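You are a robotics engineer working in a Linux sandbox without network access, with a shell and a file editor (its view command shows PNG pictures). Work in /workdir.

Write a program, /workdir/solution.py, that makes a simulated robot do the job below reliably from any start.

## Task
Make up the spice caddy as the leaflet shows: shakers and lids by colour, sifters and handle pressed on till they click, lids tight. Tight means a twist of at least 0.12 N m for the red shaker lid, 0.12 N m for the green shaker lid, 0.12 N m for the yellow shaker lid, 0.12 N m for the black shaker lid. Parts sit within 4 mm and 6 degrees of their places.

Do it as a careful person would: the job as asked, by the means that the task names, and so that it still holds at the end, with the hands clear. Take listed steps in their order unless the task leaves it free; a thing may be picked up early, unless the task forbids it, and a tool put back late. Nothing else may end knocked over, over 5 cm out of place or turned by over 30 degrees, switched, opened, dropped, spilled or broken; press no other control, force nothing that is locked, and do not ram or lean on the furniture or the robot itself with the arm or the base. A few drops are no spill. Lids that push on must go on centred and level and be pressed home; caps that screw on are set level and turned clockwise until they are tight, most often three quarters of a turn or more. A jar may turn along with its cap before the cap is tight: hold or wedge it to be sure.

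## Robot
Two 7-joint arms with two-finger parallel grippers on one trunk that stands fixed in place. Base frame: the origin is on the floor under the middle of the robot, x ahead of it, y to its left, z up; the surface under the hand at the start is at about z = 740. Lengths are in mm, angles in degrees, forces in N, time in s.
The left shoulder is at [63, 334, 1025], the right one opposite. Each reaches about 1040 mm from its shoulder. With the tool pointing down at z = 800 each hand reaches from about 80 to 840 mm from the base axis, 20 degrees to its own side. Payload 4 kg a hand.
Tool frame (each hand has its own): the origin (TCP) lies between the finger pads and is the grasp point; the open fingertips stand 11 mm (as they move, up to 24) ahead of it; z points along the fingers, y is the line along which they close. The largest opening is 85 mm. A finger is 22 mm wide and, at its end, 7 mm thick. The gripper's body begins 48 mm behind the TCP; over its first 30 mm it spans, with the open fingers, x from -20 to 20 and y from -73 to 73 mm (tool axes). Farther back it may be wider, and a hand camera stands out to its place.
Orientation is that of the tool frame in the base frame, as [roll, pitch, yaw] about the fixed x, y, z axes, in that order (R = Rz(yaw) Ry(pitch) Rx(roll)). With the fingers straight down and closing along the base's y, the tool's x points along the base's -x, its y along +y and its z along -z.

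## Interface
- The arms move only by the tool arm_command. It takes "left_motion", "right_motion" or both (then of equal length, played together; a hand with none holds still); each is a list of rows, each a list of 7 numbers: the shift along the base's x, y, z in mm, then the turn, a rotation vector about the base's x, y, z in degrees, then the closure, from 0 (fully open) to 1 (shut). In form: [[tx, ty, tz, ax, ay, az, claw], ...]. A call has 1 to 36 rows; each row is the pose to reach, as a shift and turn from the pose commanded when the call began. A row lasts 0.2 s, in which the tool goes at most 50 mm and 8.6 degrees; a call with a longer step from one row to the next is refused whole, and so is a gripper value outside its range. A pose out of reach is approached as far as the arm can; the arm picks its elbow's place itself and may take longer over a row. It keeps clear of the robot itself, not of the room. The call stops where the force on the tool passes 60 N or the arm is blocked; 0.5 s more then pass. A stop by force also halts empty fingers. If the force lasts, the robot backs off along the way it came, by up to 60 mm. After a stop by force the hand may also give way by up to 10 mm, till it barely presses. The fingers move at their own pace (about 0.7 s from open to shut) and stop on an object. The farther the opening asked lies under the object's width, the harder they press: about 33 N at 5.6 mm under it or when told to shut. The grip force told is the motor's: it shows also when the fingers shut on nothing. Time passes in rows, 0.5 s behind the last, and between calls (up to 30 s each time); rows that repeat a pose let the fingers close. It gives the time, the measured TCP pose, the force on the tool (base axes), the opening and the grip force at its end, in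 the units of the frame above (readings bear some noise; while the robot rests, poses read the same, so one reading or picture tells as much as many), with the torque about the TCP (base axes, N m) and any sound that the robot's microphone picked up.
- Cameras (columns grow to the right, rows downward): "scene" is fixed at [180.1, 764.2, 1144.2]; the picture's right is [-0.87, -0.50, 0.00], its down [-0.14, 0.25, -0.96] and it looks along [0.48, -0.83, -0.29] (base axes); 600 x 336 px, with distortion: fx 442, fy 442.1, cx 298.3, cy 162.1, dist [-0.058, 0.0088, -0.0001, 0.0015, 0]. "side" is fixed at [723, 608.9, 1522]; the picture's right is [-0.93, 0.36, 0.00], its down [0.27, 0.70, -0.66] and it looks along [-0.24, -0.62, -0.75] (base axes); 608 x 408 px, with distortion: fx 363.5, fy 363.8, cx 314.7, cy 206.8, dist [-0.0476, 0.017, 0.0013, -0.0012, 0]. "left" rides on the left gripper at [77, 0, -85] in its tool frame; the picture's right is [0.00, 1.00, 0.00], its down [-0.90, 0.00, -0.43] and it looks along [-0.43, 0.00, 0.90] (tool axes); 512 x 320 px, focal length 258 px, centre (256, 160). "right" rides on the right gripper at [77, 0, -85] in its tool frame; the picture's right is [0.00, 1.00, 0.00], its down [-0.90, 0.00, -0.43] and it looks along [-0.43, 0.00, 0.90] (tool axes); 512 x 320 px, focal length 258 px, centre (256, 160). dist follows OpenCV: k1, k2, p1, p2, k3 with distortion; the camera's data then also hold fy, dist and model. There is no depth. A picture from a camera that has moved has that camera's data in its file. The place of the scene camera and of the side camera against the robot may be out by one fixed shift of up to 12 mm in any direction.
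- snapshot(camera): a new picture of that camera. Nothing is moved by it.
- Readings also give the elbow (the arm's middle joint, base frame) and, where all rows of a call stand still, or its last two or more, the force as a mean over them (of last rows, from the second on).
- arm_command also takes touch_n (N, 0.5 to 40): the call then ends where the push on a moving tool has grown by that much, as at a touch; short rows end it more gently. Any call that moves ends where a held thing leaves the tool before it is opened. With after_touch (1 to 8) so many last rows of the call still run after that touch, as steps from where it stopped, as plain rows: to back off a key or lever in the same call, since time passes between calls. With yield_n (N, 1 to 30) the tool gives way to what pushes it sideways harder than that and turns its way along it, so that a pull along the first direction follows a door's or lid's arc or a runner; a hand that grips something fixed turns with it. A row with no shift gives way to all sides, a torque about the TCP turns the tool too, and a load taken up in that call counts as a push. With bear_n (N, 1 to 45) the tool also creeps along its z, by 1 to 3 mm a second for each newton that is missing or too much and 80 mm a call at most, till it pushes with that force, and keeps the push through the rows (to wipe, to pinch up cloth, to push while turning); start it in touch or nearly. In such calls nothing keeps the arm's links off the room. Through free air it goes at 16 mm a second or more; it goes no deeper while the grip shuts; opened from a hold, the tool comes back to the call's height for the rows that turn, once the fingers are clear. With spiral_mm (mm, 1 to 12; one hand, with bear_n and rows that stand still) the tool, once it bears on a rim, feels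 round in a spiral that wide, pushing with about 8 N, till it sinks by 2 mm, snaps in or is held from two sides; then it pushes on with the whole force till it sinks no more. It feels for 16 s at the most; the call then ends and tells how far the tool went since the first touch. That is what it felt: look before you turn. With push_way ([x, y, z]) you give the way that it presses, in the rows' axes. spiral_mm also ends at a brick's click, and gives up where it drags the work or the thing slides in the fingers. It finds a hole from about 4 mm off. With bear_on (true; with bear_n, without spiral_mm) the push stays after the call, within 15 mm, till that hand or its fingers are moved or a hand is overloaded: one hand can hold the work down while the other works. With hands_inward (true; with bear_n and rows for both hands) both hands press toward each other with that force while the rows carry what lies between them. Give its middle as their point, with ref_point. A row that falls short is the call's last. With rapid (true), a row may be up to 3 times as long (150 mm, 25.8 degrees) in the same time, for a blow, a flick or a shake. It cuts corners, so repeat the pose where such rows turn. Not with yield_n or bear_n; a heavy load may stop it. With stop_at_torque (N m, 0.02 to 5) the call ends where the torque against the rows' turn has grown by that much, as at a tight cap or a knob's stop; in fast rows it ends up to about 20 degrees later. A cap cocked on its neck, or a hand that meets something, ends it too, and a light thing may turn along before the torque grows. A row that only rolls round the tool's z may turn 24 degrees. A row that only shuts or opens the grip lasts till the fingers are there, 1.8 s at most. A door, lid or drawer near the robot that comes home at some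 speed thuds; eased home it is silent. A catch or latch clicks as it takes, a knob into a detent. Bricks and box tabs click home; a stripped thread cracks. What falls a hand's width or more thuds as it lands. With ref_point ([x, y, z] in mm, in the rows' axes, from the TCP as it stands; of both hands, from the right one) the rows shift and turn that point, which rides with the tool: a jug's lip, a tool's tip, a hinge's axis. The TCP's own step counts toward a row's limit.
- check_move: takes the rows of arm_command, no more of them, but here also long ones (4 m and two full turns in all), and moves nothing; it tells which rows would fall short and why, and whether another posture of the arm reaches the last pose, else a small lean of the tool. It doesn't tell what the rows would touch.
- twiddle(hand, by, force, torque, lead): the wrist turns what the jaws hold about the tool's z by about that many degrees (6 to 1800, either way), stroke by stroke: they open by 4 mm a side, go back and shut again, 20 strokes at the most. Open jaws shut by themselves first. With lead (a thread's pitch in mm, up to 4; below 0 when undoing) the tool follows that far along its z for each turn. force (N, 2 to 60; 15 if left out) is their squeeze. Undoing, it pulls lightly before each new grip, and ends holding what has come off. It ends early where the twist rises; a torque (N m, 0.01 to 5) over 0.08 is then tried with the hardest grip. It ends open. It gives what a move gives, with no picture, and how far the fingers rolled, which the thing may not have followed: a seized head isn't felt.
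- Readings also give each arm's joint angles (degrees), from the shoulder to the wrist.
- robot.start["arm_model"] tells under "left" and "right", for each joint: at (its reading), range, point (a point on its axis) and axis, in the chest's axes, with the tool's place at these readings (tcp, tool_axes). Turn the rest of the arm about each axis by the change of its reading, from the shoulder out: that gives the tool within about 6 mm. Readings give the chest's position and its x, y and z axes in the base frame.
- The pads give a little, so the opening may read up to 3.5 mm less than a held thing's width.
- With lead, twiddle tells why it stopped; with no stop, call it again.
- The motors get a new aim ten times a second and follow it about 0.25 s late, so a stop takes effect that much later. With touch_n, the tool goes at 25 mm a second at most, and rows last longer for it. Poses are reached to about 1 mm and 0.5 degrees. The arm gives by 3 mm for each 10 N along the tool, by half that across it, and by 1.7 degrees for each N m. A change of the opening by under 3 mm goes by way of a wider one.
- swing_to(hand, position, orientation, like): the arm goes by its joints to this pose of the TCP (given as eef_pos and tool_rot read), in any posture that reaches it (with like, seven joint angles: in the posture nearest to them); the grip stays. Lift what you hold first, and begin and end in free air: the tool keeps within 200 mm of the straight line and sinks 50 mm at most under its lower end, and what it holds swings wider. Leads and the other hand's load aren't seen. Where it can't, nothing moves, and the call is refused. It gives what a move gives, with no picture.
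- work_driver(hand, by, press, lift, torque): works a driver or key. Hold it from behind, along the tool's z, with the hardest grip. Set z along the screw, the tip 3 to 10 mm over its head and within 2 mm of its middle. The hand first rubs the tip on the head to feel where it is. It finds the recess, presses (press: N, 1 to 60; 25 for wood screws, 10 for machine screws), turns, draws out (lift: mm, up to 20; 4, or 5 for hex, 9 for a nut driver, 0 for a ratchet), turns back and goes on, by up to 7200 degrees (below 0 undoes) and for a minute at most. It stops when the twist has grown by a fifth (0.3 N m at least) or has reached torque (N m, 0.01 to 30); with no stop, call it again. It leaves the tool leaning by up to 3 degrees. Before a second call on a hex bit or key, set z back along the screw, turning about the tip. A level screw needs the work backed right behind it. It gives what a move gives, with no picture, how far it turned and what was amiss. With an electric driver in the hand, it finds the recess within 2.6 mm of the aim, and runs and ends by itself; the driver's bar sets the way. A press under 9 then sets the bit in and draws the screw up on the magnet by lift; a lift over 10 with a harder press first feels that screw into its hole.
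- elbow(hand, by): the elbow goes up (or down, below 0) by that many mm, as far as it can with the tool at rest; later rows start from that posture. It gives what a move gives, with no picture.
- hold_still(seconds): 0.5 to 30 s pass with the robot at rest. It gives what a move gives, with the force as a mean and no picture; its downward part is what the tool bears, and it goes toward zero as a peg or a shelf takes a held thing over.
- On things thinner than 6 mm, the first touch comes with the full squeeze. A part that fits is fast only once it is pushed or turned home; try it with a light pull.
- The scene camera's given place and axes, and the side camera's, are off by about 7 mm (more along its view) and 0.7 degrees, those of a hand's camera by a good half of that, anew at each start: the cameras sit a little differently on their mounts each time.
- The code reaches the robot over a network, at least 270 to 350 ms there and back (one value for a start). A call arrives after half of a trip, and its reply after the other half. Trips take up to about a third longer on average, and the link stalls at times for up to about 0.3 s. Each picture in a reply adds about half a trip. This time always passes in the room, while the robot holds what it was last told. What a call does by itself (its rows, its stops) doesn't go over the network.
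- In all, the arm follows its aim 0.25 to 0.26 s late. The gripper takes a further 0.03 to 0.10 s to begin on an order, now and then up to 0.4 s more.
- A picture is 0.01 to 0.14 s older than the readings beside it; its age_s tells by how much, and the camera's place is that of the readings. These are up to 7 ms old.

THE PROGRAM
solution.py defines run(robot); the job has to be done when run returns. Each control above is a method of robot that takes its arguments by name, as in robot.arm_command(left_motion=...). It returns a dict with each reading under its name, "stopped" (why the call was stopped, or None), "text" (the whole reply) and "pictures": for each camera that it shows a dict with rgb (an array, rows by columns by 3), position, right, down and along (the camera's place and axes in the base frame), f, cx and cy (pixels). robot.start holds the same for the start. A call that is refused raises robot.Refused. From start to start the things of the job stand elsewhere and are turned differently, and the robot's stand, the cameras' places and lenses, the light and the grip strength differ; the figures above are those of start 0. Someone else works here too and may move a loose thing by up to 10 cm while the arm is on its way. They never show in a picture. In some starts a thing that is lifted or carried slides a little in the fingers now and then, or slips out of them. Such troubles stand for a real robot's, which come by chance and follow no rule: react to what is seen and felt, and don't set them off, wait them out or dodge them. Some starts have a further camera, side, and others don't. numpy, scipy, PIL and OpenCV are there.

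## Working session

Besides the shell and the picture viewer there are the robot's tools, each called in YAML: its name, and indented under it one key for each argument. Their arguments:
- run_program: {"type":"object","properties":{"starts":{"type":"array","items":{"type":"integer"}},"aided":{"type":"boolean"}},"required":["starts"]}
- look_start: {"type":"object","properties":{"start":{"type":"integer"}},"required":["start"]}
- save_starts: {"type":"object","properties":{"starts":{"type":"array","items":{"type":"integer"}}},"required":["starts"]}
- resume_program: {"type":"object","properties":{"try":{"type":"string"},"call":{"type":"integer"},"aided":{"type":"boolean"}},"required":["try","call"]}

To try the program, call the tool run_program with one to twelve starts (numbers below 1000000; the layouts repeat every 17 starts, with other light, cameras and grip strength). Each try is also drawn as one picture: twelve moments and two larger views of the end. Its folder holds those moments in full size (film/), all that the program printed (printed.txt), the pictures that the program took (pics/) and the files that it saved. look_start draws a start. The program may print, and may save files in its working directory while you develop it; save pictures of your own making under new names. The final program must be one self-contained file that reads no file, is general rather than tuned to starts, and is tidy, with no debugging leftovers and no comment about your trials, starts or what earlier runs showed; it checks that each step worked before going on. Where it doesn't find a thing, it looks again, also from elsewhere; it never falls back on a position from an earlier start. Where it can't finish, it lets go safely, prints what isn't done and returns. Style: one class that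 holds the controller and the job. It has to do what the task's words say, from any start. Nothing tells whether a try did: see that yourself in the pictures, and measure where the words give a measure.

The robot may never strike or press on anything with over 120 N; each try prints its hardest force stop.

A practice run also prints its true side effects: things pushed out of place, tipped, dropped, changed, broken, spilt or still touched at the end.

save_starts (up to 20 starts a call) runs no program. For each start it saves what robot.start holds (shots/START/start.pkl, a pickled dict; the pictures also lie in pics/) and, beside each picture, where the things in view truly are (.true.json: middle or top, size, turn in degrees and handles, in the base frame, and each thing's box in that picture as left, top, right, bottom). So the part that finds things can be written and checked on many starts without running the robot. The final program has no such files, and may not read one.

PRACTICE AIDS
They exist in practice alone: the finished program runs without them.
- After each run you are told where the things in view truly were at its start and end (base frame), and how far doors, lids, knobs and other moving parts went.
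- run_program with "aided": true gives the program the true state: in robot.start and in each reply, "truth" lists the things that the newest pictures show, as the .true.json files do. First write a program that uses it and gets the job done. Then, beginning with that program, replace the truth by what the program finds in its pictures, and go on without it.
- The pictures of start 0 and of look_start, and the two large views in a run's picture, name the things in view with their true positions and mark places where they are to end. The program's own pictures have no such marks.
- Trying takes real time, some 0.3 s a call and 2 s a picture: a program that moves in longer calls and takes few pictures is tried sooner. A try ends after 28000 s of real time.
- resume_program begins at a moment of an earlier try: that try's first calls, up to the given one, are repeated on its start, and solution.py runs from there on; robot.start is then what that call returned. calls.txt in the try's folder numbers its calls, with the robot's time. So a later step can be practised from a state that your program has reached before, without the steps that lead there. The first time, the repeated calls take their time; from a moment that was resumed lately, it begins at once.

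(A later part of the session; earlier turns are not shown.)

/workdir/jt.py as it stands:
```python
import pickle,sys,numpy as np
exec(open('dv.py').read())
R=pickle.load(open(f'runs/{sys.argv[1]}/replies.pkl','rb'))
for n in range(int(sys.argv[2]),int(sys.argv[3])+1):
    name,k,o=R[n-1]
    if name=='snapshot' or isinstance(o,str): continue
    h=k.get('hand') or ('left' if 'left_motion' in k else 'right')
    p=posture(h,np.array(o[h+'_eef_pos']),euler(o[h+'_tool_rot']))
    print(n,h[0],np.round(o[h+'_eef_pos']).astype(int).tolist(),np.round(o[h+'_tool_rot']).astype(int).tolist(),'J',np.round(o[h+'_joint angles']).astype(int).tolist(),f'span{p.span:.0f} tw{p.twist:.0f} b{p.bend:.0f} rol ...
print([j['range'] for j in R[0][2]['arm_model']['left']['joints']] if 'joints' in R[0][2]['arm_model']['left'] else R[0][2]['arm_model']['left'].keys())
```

```bash
cd /workdir && for r in 017_start68 017_start77; do echo == $r; grep -n "step 11" runs/$r/log.txt; awk '/-- step 11/{f=1} f' runs/$r/log.txt | cut -c1-260 | sed -n 14,60p; done
```

```text
== 017_start68
247:602 227 -- step 11 install lid red after call 226
  624 238 arm_c r [684.0, -353.1, 898.0] [-180.0, -0.0, -45.0] F [0.0, -1.0, -1.0] w 46.9 
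  629 239 arm_c r [410.0, 16.6, 896.7] [-180.0, -0.0, -24.0] F [1.0, -0.0, 0.0] w 46.9 
629 240 in_hand lid red [409.9, 16.7, 868.3] z[-0.002, -0.007, 1.0] y155.7 s0.82 r0.38 ERR[-0.1, -0.4, -0.2] tilt 0/1 tool [-0.2, 0.1, 28.4] d [0.1, -0.0, -0.0] [-0.0, -0.0, -0.0]
629 240 settle caddy None [458.3, -25.6, 740.0] z[0.0, -0.0, 1.0] y5.5 s0.93 r0.56 ERR[0.3, 0.4, -0.0] tilt 0/0 d [0.1, -0.0, -0.0] -0.0
629 240 play [0.2, -0.3, -0.0]
  633 241 arm_c r [409.4, 15.8, 871.0] [180.0, -0.0, -24.0] F [0.0, -0.0, -1.0] w 46.9 {'touch_n': 6}
  639 242 arm_c r [408.9, 15.7, 850.6] [180.0, -0.0, -24.0] F [0.0, 0.0, 0.0] w 46.9 {'touch_n': 5} stopped in row 27 (right hand): the force on the tool changed by as much as was asked; the commanded pose now lies on the row's line, as far along as 
639 242 push 3.7
  640 243 arm_c r [408.9, 15.6, 850.5] [180.0, -0.0, -24.0] F [0.0, -1.0, -1.0] w 57.8 
  642 244 arm_c r [407.6, 16.2, 849.5] [180.0, -0.0, -24.0] F [0.0, -0.0, -0.0] w 57.5 
  649 245 twidd r [408.2, 17.5, 849.0] [-180.0, 0.0, -84.0] F [-0.0, 0.0, 1.0] w 69.8 {'by': 60, 'force': 20, 'lead': 3, 'torque': 0.2} fingers rolled: 60.0
  658 246 twidd r [407.5, 16.5, 856.4] [180.0, -0.0, 35.0] F [0.0, 0.0, -1.0] w 46.5 {'by': -120.0, 'force': 20, 'lead': -3} fingers rolled: -120.0 stopped: it has come off its thread and is still held
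658 246 TW 8.5, 1361.4]|chest position: [-0.1, 0.0, 1024.7]|chest axes: [[1.0, 0.0, 0.0], [0.0, 1.0, 0.0], [0.0, 0.0, 1.0]]|fingers rolled: -120.0|strokes: 2|stopped: it has come off its thread and is still held
  659 247 arm_c r [407.4, 16.5, 856.3] [180.0, -0.0, 35.0] F [-0.0, -0.0, -0.0] w 57.7 
  662 248 arm_c r [407.6, 17.6, 911.4] [180.0, -0.0, 35.0] F [-0.0, 0.0, 1.0] w 57.7 
662 248 !! the lid does not come tight
662 248 == install lid red
  667 249 arm_c r [408.3, 15.2, 910.0] [180.0, -0.0, 45.0] F [-0.0, -1.0, -0.0] w 64.9 
  669 250 arm_c r [408.2, 15.5, 878.1] [180.0, -0.0, 45.0] F [1.0, -1.0, 0.0] w 64.9 {'touch_n': 6}
669 251 settle lid red [408.2, 16.6, 822.5] z[0.0, -0.0, 1.0] y5.5 s0.74 r0.58 ERR[0.2, -0.4, -0.0] tilt 0/0 d [0.1, 0.8, -0.0] 0.0
  674 252 arm_c r [408.5, 15.5, 878.2] [180.0, 0.0, 75.0] F [0.0, 0.0, -0.0] w 64.9 
  675 253 arm_c r [408.1, 16.6, 869.2] [180.0, 0.0, 75.0] F [0.0, 0.0, 0.0] w 64.9 
  678 254 arm_c r [408.7, 15.9, 850.6] [180.0, 0.0, 75.0] F [-0.0, 1.0, 1.0] w 64.9 {'touch_n': 4}
678 255 settle lid red [407.9, 16.5, 822.6] z[0.0, -0.0, 1.0] y5.5 s0.77 r0.36 ERR[-0.1, -0.5, 0.1] tilt 0/0 d [-0.3, -0.1, 0.1] -0.0
  681 256 arm_c r [408.7, 16.6, 850.8] [180.0, 0.0, 75.0] F [-1.0, -0.0, 2.0] w 46.9 
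681 256 plan lid [408.2, 16.6, 851.1] yaw -105 lean 0 open 65.0 room 2.6 worth 4.6 True
  683 257 arm_c r [408.2, 15.8, 879.7] [180.0, 0.0, 75.0] F [1.0, -0.0, -2.0] w 46.9 
683 258 in_hand lid red [408.3, 15.8, 851.9] z[-0.005, -0.012, 1.0] y-104.8 s0.98 r0.42 ERR[0.3, 0.7, 0.4] tilt 1/0 tool [0.1, 0.1, 27.8] d [0.3, 0.1, -0.4] [-0.0, 0.7, 0.0]
  686 259 arm_c r [408.6, 15.1, 895.6] [180.0, 0.0, 75.0] F [-0.0, -0.0, -1.0] w 46.9 
  690 260 arm_c r [409.0, 15.4, 896.8] [-180.0, 1.0, -24.0] F [-0.0, -1.0, -1.0] w 46.9 
690 261 in_hand lid red [408.6, 15.4, 869.0] z[-0.003, -0.004, 1.0] y155.5 s0.83 r0.32 ERR[0.6, -0.7, 0.5] tilt 0/1 tool [0.1, 0.3, 27.8] d [-0.0, 0.2, 0.0] [0.0, 0.0, -0.0]
690 261 settle caddy None [458.6, -25.8, 740.0] z[0.0, -0.0, 1.0] y5.4 s0.93 r0.51 ERR[0.6, 0.2, -0.0] tilt 0/0 d [0.3, -0.2, 0.0] -0.1
690 261 play [0.5, -1.7, -0.0]
  694 262 arm_c r [409.4, 14.6, 874.6] [-180.0, 1.0, -24.0] F [0.0, 0.0, -0.0] w 46.9 {'touch_n': 6} stopped in row 10 (right hand): the force on the tool changed by as much as was asked; the commanded pose now lies on the row's line, as far along as 
  696 263 arm_c r [409.5, 14.6, 895.3] [-180.0, 1.0, -24.0] F [0.0, 1.0, -2.0] w 46.9 
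696 263 !! the right hand met something on its way down
696 263 == set_down
  708 264 arm_c r [409.9, 15.1, 904.7] [-180.0, 1.0, -24.0] F [1.0, 0.0, -2.0] w 46.9 
  711 265 arm_c r [619.7, -1.7, 902.2] [-180.0, 1.0, -30.0] F [-0.0, -1.0, -2.0] w 46.9 
  713 266 arm_c r [621.7, 2.9, 837.0] [-179.0, 0.0, -30.0] F [-4.0, -2.0, 17.0] w 46.9 
  715 267 arm_c r [622.5, 2.9, 833.2] [-179.0, 0.0, -30.0] F [-0.0, -0.0, 0.0] w 46.9 {'touch_n': 6} stopped in row 3 (right hand): the force on the tool changed by as much as was asked; the commanded pose now lies on the row's line, as far along as t
  717 268 arm_c r [622.5, 2.4, 852.5] [-179.0, 0.0, -30.0] F [0.0, -1.0, 0.0] w 46.9 
717 268 !! the right hand met something on its way down
  720 269 arm_c r [622.3, 3.7, 831.7] [-179.0, 0.0, -30.0] F [-1.0, -0.0, 0.0] w 46.9 {'touch_n': 3} stopped in row 10 (right hand): the force on the tool changed by as much as was asked; the commanded pose now lies on the row's line, as far along as 
  721 270 arm_c r [622.3, 3.7, 831.7] [-179.0, 0.0, -30.0] F [0.0, 0.0, -0.0] w 57.8 
  724 271 arm_c r [623.1, 2.7, 882.0] [-179.0, 0.0, -30.0] F [1.0, 0.0, 0.0] w 57.8 
724 271 == install lid red
== 017_start77
173:412 158 -- step 11 install lid red after call 157
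435 169 in_hand lid red [684.2, -251.9, 772.3] z[-0.002, -0.001, 1.0] y135.0 s0.88 r0.10 ERR[0.2, 0.1, -0.2] tilt 0/0 tool [-0.3, -0.0, 28.7] d [-1.1, -0.0, 0.4] [0.0, 0.1, -0.0]
  438 170 arm_c r [683.9, -251.9, 896.5] [-180.0, 0.0, -45.0] F [-1.0, 0.0, -1.0] w 46.7 
  442 171 arm_c r [444.4, 117.2, 897.7] [-180.0, 0.0, -19.0] F [1.0, 0.0, -0.0] w 46.7 
442 172 in_hand lid red [444.0, 117.4, 869.0] z[-0.0, -0.002, 1.0] y160.8 s0.81 r0.41 ERR[-0.0, 0.4, -0.5] tilt 0/0 tool [-0.4, -0.0, 28.7] d [-0.1, 0.0, -0.0] [-0.0, -0.0, -0.0]
442 172 settle caddy None [485.9, 69.5, 740.0] z[0.0, -0.0, 1.0] y-4.1 s0.71 r0.31 ERR[-0.1, -0.5, -0.0] tilt 0/0 d [0.0, 0.1, 0.0] -0.0
442 172 play [0.8, 0.4, -0.0]
  446 173 arm_c r [444.4, 118.6, 872.0] [-180.0, 0.0, -19.0] F [0.0, -1.0, -0.0] w 46.7 {'touch_n': 6}
  452 174 arm_c r [444.9, 118.8, 850.8] [-180.0, 0.0, -19.0] F [-1.0, 0.0, 0.0] w 46.7 {'touch_n': 5} stopped in row 27 (right hand): the force on the tool changed by as much as was asked; the commanded pose now lies on the row's line, as far along as 
452 174 push 3.6
  454 175 arm_c r [444.8, 118.9, 850.8] [-180.0, 0.0, -19.0] F [0.0, -1.0, 0.0] w 57.7 
  456 176 arm_c r [443.9, 118.6, 849.8] [-180.0, 0.0, -19.0] F [-0.0, 1.0, 0.0] w 57.7 
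  497 177 twidd r [443.2, 119.4, 846.1] [180.0, -0.0, 32.0] F [1.0, 0.0, 0.0] w 69.2 {'by': 720, 'force': 20, 'lead': 3, 'torque': 0.2} fingers rolled: 346.0 stopped: the twist at the wrist rose to the torque asked for
  524 178 twidd r [445.1, 119.4, 855.4] [-180.0, 0.0, -118.0] F [0.0, 0.0, 0.0] w 46.3 {'by': -406.0, 'force': 20, 'lead': -3} fingers rolled: -390.0 stopped: it has come off its thread and is still held
524 178 TW .4, 1246.0]|chest position: [-0.0, -0.0, 1024.9]|chest axes: [[1.0, 0.0, 0.0], [0.0, 1.0, 0.0], [0.0, 0.0, 1.0]]|fingers rolled: -390.0|strokes: 3|stopped: it has come off its thread and is still held
  526 179 arm_c r [443.9, 118.8, 855.3] [-180.0, 0.0, -118.0] F [-1.0, -0.0, -0.0] w 58.2 
  528 180 arm_c r [443.8, 119.2, 909.7] [-180.0, 0.0, -118.0] F [0.0, -0.0, 0.0] w 58.2 
528 180 !! the lid does not come tight
528 180 == install lid red
  534 181 arm_c r [443.1, 118.7, 979.8] [-180.0, 0.0, -118.0] F [-1.0, -0.0, 0.0] w 58.2 
  536 182 arm_c r [439.9, 64.2, 980.3] [180.0, 0.0, -93.0] F [-0.0, 0.0, 0.0] w 85.0  right hand out of reach, approached as far as the arm can: row 5 (row 5: joint 6, 7 at its end (1 is at the shoulder); short by 12.0 mm and 6.0 degree
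536 182 !! the right hand fell short of its aim
536 182 == install lid red
  542 183 arm_c r [438.7, 63.0, 979.7] [-180.0, 0.0, -93.0] F [1.0, 0.0, 0.0] w 85.0  right hand out of reach, approached as far as the arm can: row 1 (row 1: joint 6, 7 at its end (1 is at the shoulder); short by 5.0 mm and 2.0 degrees
542 183 !! the right hand fell short of its aim
542 183 == install lid red
  547 184 arm_c r [436.8, 60.9, 979.4] [-179.0, 1.0, -92.0] F [0.0, -1.0, -0.0] w 85.0  right hand out of reach, approached as far as the arm can: row 1 (row 1: joint 6, 7 at its end (1 is at the shoulder); short by 5.0 mm and 2.0 degrees
547 184 !! the right hand fell short of its aim
547 184 == install lid red
  552 185 arm_c r [436.1, 59.0, 979.4] [-180.0, 1.0, -92.0] F [0.0, 0.0, -1.0] w 85.0  right hand out of reach, approached as far as the arm can: row 1 (row 1: joint 6, 7 at its end (1 is at the shoulder); short by 4.0 mm and 2.0 degrees
552 185 !! the right hand fell short of its aim
552 185 == install lid red
  557 186 arm_c r [435.2, 57.4, 979.4] [-180.0, 1.0, -91.0] F [-0.0, -0.0, 1.0] w 85.0  right hand out of reach, approached as far as the arm can: row 1 (row 1: joint 6, 7 at its end (1 is at the shoulder); short by 5.0 mm and 2.0 degrees
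557 186 !! the right hand fell short of its aim
```

```bash
cd /workdir && grep -h "twidd" runs/012_start*/log.txt runs/014_start*/log.txt | cut -c1-250 | awk 'NR%6==0'
```

```text
  954 330 twidd r [562.1, -5.3, 846.4] [179.0, 0.0, -13.0] F [0.0, 1.0, -1.0] w 68.9 {'by': 720, 'force': 20, 'lead': 3, 'torque': 0.2} fingers rolled: 351.0 stopped: the twist at the wrist rose to the torque asked for
  878 307 twidd r [494.9, 55.9, 846.3] [180.0, -0.0, -11.0] F [-0.0, 0.0, 1.0] w 68.4 {'by': 720, 'force': 20, 'lead': 3, 'torque': 0.2} fingers rolled: 350.0 stopped: the twist at the wrist rose to the torque asked for
  745 266 twidd r [434.9, 40.2, 845.9] [180.0, 0.0, -83.0] F [0.0, 0.0, -1.0] w 69.1 {'by': 720, 'force': 20, 'lead': 3, 'torque': 0.2} fingers rolled: 348.0 stopped: the twist at the wrist rose to the torque asked for
  881 299 twidd r [428.6, 172.1, 846.6] [-180.0, 0.0, 17.0] F [0.0, 1.0, 0.0] w 69.1 {'by': 720, 'force': 20, 'lead': 3, 'torque': 0.2} fingers rolled: 351.0 stopped: the twist at the wrist rose to the torque asked for
  761 281 twidd r [435.1, 27.6, 847.4] [180.0, 0.0, -87.0] F [0.0, 0.0, 1.0] w 69.2 {'by': 720, 'force': 20, 'lead': 3, 'torque': 0.2} fingers rolled: 349.0 stopped: the twist at the wrist rose to the torque asked for
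  868 298 twidd r [525.8, 43.7, 846.3] [180.0, -0.0, 17.0] F [0.0, 0.0, 0.0] w 69.6 {'by': 720, 'force': 20, 'lead': 3, 'torque': 0.2} fingers rolled: 355.0 stopped: the twist at the wrist rose to the torque asked for
  758 281 twidd r [445.6, 172.6, 846.5] [180.0, 1.0, 15.0] F [-0.0, -1.0, 1.0] w 69.3 {'by': 720, 'force': 20, 'lead': 3, 'torque': 0.2} fingers rolled: 350.0 stopped: the twist at the wrist rose to the torque asked for
  920 327 twidd r [518.4, 19.0, 846.4] [180.0, 0.0, -21.0] F [-0.0, 0.0, 1.0] w 68.3 {'by': 720, 'force': 20, 'lead': 3, 'torque': 0.2} fingers rolled: 350.0 stopped: the twist at the wrist rose to the torque asked for
  779 294 twidd r [429.8, 26.0, 847.0] [-180.0, 0.0, -86.0] F [-0.0, 0.0, -0.0] w 69.1 {'by': 720, 'force': 20, 'lead': 3, 'torque': 0.2} fingers rolled: 348.0 stopped: the twist at the wrist rose to the torque asked for
  1030 375 twidd r [414.1, 36.1, 845.8] [180.0, -0.0, -100.0] F [1.0, 0.0, -0.0] w 69.2 {'by': 720, 'force': 20, 'lead': 3, 'torque': 0.2} fingers rolled: 322.0 stopped: the twist at the wrist rose to the torque asked for
  752 285 twidd r [436.3, 24.3, 846.5] [-180.0, -0.0, -85.0] F [0.0, -0.0, -1.0] w 70.0 {'by': 720, 'force': 20, 'lead': 3, 'torque': 0.2} fingers rolled: 342.0 stopped: the twist at the wrist rose to the torque asked for
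```

```bash
cd /workdir && python3 jt.py 017_start77 175 186; cat src/d_arm.py; cat src/b_geo.py
```

```text
175 r [445, 119, 851] [-180, 0, -19] J [47, 48, -4, 70, 4, 62, -71] span606 tw0 b62 roll68 
176 r [444, 119, 850] [-180, 0, -19] J [47, 48, -4, 70, 4, 62, -71] span605 tw0 b62 roll69 
177 r [443, 119, 846] [180, 0, 32] J [44, 49, -12, 70, 10, 62, -24] span603 tw0 b61 roll17 
178 r [445, 119, 855] [-180, 0, -118] J [26, 59, -54, 68, 46, 74, 164] span607 tw0 b63 roll167 
179 r [444, 119, 855] [-180, 0, -118] J [26, 59, -54, 68, 46, 74, 164] span606 tw0 b62 roll167 
180 r [444, 119, 910] [-180, 0, -118] J [26, 56, -56, 64, 44, 80, 166] span621 tw0 b70 roll167 
181 r [443, 119, 980] [-180, 0, -118] J [28, 52, -57, 56, 41, 89, 170] span646 tw0 b80 roll167 
182 r [440, 64, 980] [180, 0, -93] J [19, 75, -115, 68, 84, 118, 175] span607 tw0 b75 roll139 SHORT
183 r [439, 63, 980] [-180, 0, -93] J [19, 75, -114, 69, 84, 118, 175] span605 tw0 b75 roll139 SHORT
184 r [437, 61, 979] [-179, 1, -92] J [18, 75, -115, 70, 84, 117, 175] span600 tw0 b74 roll138 SHORT
185 r [436, 59, 979] [-180, 1, -92] J [18, 75, -115, 70, 84, 117, 175] span598 tw0 b73 roll138 SHORT
186 r [435, 57, 979] [-180, 1, -91] J [18, 75, -115, 71, 84, 117, 176] span597 tw0 b73 roll137 SHORT
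dict_keys(['at', 'range', 'point', 'axis', 'slides', 'tcp', 'tool_axes'])


# ---------------------------------------------------------------- arms and free room

def down(yaw, lean=0.0):
    """The tool pointing down; a lean tips the fingers toward the side that the camera is not on."""
    return spin(UP * yaw) @ spin(Y * -lean) @ np.diag([-1.0, 1, -1])


def posture(hand, pos, rot):
    """With the elbow up: the span from shoulder to wrist, the forearm's twist, and the wrist's bend and roll.

    The elbow's place is given as it swings out when the arm undoes that twist.
    """
    wrist = pos - WRIST_TO_TCP * rot[:, 2] - SHOULDER[hand]
    span, way = np.linalg.norm(wrist), unit(wrist)
    along = (UPPER_ARM ** 2 - FOREARM ** 2 + span ** 2) / (2 * span)
    across = np.sqrt(max(UPPER_ARM ** 2 - along ** 2, 0))
    elbow, swung = (way * along + unit(up - way * (way @ up)) * across for up in (UP, -rot[:, 2]))
    forearm = unit(wrist - elbow)
    hinge = np.cross(forearm, rot[:, 2])
    return Record(span=span, twist=angle(np.cross(UP, way), hinge), bend=angle(forearm, rot[:, 2]),
                  roll=heading(-(hinge @ rot)[1::-1]), wrist=wrist + SHOULDER[hand], elbow=swung + SHOULDER[hand])


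def reachable(hand, pos, rot, stretch=714.0):
    """Whether the arm takes this pose in comfort, and stays under the shelf over the back of the table."""
    arm = posture(hand, pos, rot)
    return (320 < arm.span < stretch and arm.twist < 65 + arm.bend and 18 < arm.bend < 108 and abs(arm.roll) < 155
            and (arm.wrist[0] < 640 or arm.wrist[2] < 1255))


def strain(hand, pos, rot):
    """A cost that grows as the wrist nears the end of its roll, or its straight position."""
    arm = posture(hand, pos, rot)
    return (arm.roll / 110) ** 4 + max(40 - arm.bend, 0) / 10


def raised(hand, pos, rot, level):
    """The pose lifted to a level, and drawn toward the shoulder if the arm needs that."""
    pos = np.array([*pos[:2], level])
    for _ in range(20):
        if posture(hand, pos, rot).span < 722:
            break
        pos += 3 * unit((SHOULDER[hand] - pos) * (1, 1, 0))
    return pos, rot


def path(hand, start, goal, pace, eased=True):
    """The poses of a straight move, pace mm apart; the wrist rolls the way round that its joint allows."""
    (here, now), (pos, rot) = start, goal
    tilt = swing(now[:, 2], rot[:, 2])
    roll = heading(((spin(tilt) @ now).T @ rot)[:, 0])
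    roll += 360 * round((posture(hand, *goal).roll - posture(hand, *start).roll - roll) / 360)
    count = int(max(np.linalg.norm(pos - here) / pace, np.hypot(roll, np.linalg.norm(tilt)) / 8)) + 1
    speeds = np.convolve(np.ones(count), np.ones(3 if eased else 1))
    return [(here + share * (pos - here), spin(tilt * share) @ spin(now[:, 2] * roll * share) @ now)
            for share in np.cumsum(speeds) / speeds.sum()]


def route(hand, start, goal, level):
    """The stops of a travel at a level. Between two steep leans the tool points down, lest the wrist flip over."""
    start, goal = raised(hand, *start, level), raised(hand, *goal, level)
    before, after = start[1][:, 2], goal[1][:, 2]
    if min(angle(before, -UP), angle(after, -UP), angle(before, after)) > 25:
        return start, raised(hand, (start[0] + goal[0]) / 2, down(90 * SIDE[hand]), level), goal
    return start, goal


def within_reach(hand, target, height, rot):
    """A pose that points at the target from so high above it, leaning as much as the reach asks for."""
    for lean in range(0, 46, 3):
        turn = spin(unit(np.cross(target - SHOULDER[hand], UP)) * lean)
        pos = target - turn @ rot[:, 2] * height / abs(turn @ rot[:, 2])[2]
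        if reachable(hand, pos, turn @ rot):
            return pos, turn @ rot
    return None


def way_up(rot):
    """The shift of the tool for each mm that it rises with the fingers keeping to their planes."""
    way = UP - rot[:, 1] * rot[2, 1]
    return way / way[2]


def tip_lead(opening):
    """How far the fingertips stand ahead of the TCP."""
    return 10.6 + 57 * (np.sqrt(1 - ((opening / 2 - 5) / 57) ** 2) - 0.753)


def hand_points(opening):
    """Points on the fingers, the gripper's body and the camera, in the tool frame."""
    half, tip, knuckle = opening / 2, tip_lead(opening), 53 + 0.235 * opening
    pads = [lattice((-11, -4, 4, 11), np.outer((-1, 1), (half, half + 4, half + 8 + back / 6)).ravel(), [tip - back])
            for back in (0, 7, 15, 26, 38)]
    knuckles = lattice((-18, 0, 18), np.outer((-1, 1), np.linspace(half + 4, knuckle, 5)).ravel(), tip - np.r_[42, 65, 90])
    body = [circle(38 + h / 40, -h, 12)[0] for h in (90, 130, 200, 290)]
    return np.concatenate([*pads, knuckles, *body, lattice((-20, 0, 20), (-20, 0, 20), [-48]),
                           lattice((-55, -40), (-25, 0, 25), (-78, -122)), lattice((62, 81, 100), (-15, 15), (-80, -118)),
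                           lattice((50, 80), (-46, -15, 15, 46), (-130, -168))])


def resting_tilt(slant):
    """How a thing held at this slant to the tool can be set down: upright, on its side or upside down."""
    return 0 if slant < 53 else 90 if slant < 143 else 180


def closings(item):
    """The directions across a thing along which the fingers can close, as far as they are about level."""
    axis = item.rot[:, 2]
    if item.kind == "shaker":
        ways, steepest = [spin(axis * turn) @ item.rot[:, 1] for turn in range(0, 360, 90)], 0.72
    else:
        level = unit(np.cross(UP, axis + 0.02 * X * (not askew(item))))
        ways, steepest = [unit(np.cross(axis, spin(axis * turn) @ np.cross(level, axis))) for turn in range(0, 360, 15)], 0.3
    return [way for way in ways if abs(way[2]) < steepest]


def grasp_choices(item, floor):
    """Ways to take a thing, as (TCP, tool's turn, cost); those that help to stand it upright cost less."""
    axis, lead, half = item.rot[:, 2], tip_lead(girth(item)), HEIGHT[item.kind] / 2
    if lies(item):
        pinches = [(placed(item, UP * along), depth, cost) for along, depth, cost in LYING_PINCHES[item.kind]]
    else:
        upward = axis * np.sign(axis[2])
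        pinches = [(middle(item) + upward * (z - half), depth, cost) for z, depth, cost in PINCHES[item.kind]]
    choices, fingers = [], hand_points(girth(item) + 8)
    for closing in closings(item):
        steepest = unit(closing * closing[2] - UP)
        for lean in range(-48, 49, 8):
            rot = spin(closing * -lean) @ np.c_[np.cross(closing, steepest), closing, steepest]
            slant = angle(-rot[:, 2], axis)
            effort = resting_tilt(slant) / 4.5 + (abs(lean) + abs(slant - resting_tilt(slant))) / 8 + 4 * (slant > 3)
            if item.kind == "handle" and lies(item):
                effort = abs(slant - 90) / 2 + 30 * (axis @ rot[:, 0] < 0)  # to hand it over, knob toward the camera
            effort += 25 * abs(closing[2]) + 5 * (lies(item) and rot[2, 0] < -0.3)  # the camera would hang low
            for point, depth, cost in pinches:
                pos = point - rot @ (-np.clip(lean / 5, -6, 6) * (item.kind != "shaker"), 0, lead - depth)
                lowest = pos[2] + (fingers @ rot[2]).min()
                choices.append((pos + steepest / steepest[2] * max(floor + 2 - lowest, 0), rot, effort + cost))
    return sorted(choices, key=lambda choice: choice[2])


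def solids(item):
    """A thing as prisms in its own frame: (centre, half sizes, radius of the upright edges)."""
    def drum(radius, low, high):
        return (0, 0, (low + high) / 2), (radius, radius, (high - low) / 2), radius

    if item.kind == "caddy":
        return [((0, 0, CADDY_HEIGHT / 2), (CADDY_HALF, CADDY_HALF, CADDY_HEIGHT / 2), 0)]
    if item.kind == "shaker":
        return [((0, 0, 35), (23, 23, 35), 3), drum(21, 70, HEIGHT["shaker"])]
    if item.kind == "handle":
        return [drum(6, 0, 22), drum(11, 22, 31), drum(8, 31, 112), drum(15, 112, HEIGHT["handle"])]
    if item.kind == "tray":
        (x, y), z = TRAY_HALVES[item.colour], TRAY_RIM / 2
        rims = [part for s in (-1, 1) for part in (((s * (x - 3), 0, z), (3, y, z), 0), ((0, s * (y - 3), z), (x, 3, z), 0))]
        block = (0, -BLOCK_PLACE, BLOCK_HEIGHT / 2), (BLOCK_HALF, BLOCK_HALF, BLOCK_HEIGHT / 2), 0
        return rims + [block] * (item.colour == "long")
    return [drum(RADIUS[item.kind], 0, HEIGHT[item.kind])]


def gaps(points, items):
    """Each point's distance from the nearest of the things; below 0 inside one."""
    def outside(a, b):
        return np.hypot(np.maximum(a, 0), np.maximum(b, 0)) + np.minimum(np.maximum(a, b), 0)

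    least = np.full(points.shape[:-1], 1000.0)
    for item in items:
        local = (points - item.pos) @ item.rot
        for centre, half, radius in solids(item):
            over = abs(local - centre) - half
            least = np.minimum(least, outside(outside(over[..., 0] + radius, over[..., 1] + radius) - radius, over[..., 2]))
    return least


def on_plan(plan, points):
    cells = np.moveaxis((points[..., :2] - PLAN[0, 0]) / CELL, -1, 0)
    return ndimage.map_coordinates(plan, cells, order=1, mode="nearest")


# ---------------------------------------------------------------- geometry

def unit(v):
    v = np.asarray(v, float)
    return v / np.maximum(np.linalg.norm(v, axis=-1, keepdims=True), 1e-9)


def spin(rotvec):
    return Rotation.from_rotvec(rotvec, degrees=True).as_matrix()


def rotvec(rot):
    return Rotation.from_matrix(rot).as_rotvec(degrees=True)


def heading(v):
    return np.degrees(np.arctan2(v[1], v[0]))


def wrap(turn, period=360.0):
    return (turn + period / 2) % period - period / 2


def angle(a, b):
    return np.degrees(np.arctan2(np.linalg.norm(np.cross(a, b)), np.dot(a, b)))


def turn_between(rot, other):
    return np.linalg.norm(rotvec(rot @ other.T))


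def swing(a, b):
    """The shortest turn that takes direction a to direction b, as a rotation vector."""
    return unit(np.cross(a, b)) * angle(a, b)


def lattice(*axes):
    return np.stack(np.meshgrid(*axes, indexing="ij"), -1).reshape(-1, len(axes)).astype(float)


def line(centre, half, n):
    """Points and tangents of a straight edge."""
    return centre + np.outer((np.arange(n) + 0.5) / n * 2 - 1, half), np.tile(unit(half), (n, 1))


def circle(radius, z, n, centre=(0, 0)):
    """Points and tangents of a level circle."""
    a = np.arange(n) * 2 * np.pi / n
    out = np.stack([np.cos(a), np.sin(a), 0 * a], 1)
    return out * radius + [*centre, z], np.cross(UP, out)


def rectangle(half_x, half_y, z, n, centre=(0, 0), share=0.88):
    """Points and tangents of a level rectangle, without its corners."""
    t, one = ((np.arange(n) + 0.5) / n * 2 - 1) * share, np.ones(n)
    sides = np.concatenate([np.stack(s, 1) for s in ((t, -one), (one, t), (-t, one), (-one, -t))])
    points = np.c_[sides * (half_x, half_y) + centre, np.full(4 * n, z)]
    return points, np.repeat([X, Y, -X, -Y], n, 0)


def joined(parts):
    return tuple(np.concatenate(column) for column in zip(*parts))


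def thing(kind, colour, pos, rot=np.eye(3)):
    """A thing's frame lies in the middle of its foot, with z along its height."""
    return Record(kind=kind, colour=colour, pos=np.array(pos, float), rot=rot, shown=0.0, support=0.0, rating=0.0)


def name(kind, colour):
    return f"{colour} {kind}" if colour else kind


def placed(item, points):
    return item.pos + np.asarray(points, float) @ item.rot.T


def moved(item, pos, rot, **changes):
    return Record(**{**vars(item), "pos": pos, "rot": rot, **changes})


def turned(item, turn, pivot):
    return moved(item, pivot + spin(turn) @ (item.pos - pivot), spin(turn) @ item.rot)


def middle(item):
    return placed(item, UP * HEIGHT[item.kind] / 2)


def lies(item):
    return abs(item.rot[2, 2]) < 0.7


def askew(item):
    return angle(item.rot[:, 2], UP) > 6


def girth(item):
    """A thing's width where the fingers take it."""
    return 16.0 if item.kind == "handle" and lies(item) else 2 * RADIUS[item.kind]


def hull(item):
    """Points that enclose a thing."""
    if item.kind == "shaker":
        return placed(item, lattice((-23, 23), (-23, 23), (0, HEIGHT["shaker"])))
    if item.kind == "tray":
        return placed(item, lattice(*np.outer(TRAY_HALVES[item.colour], (-1, 1)), (0, TRAY_RIM)))
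    if item.kind == "caddy":
        return placed(item, lattice((-CADDY_HALF, CADDY_HALF), (-CADDY_HALF, CADDY_HALF), (0, CADDY_HEIGHT)))
    return placed(item, np.concatenate([circle(r, z, 12)[0] for r, z in PROFILE[item.kind]]))


def rested(item, level):
    """The thing with its lowest point at that level."""
    return moved(item, item.pos + UP * (level - hull(item)[:, 2].min()), item.rot)


def laid_flat(item):
    """A round thing tipped onto the nearer of its ends, or onto its side."""
    axis = item.rot[:, 2]
    return turned(item, swing(axis, unit(axis * ((1, 1, 0) if lies(item) else UP))), middle(item))
```

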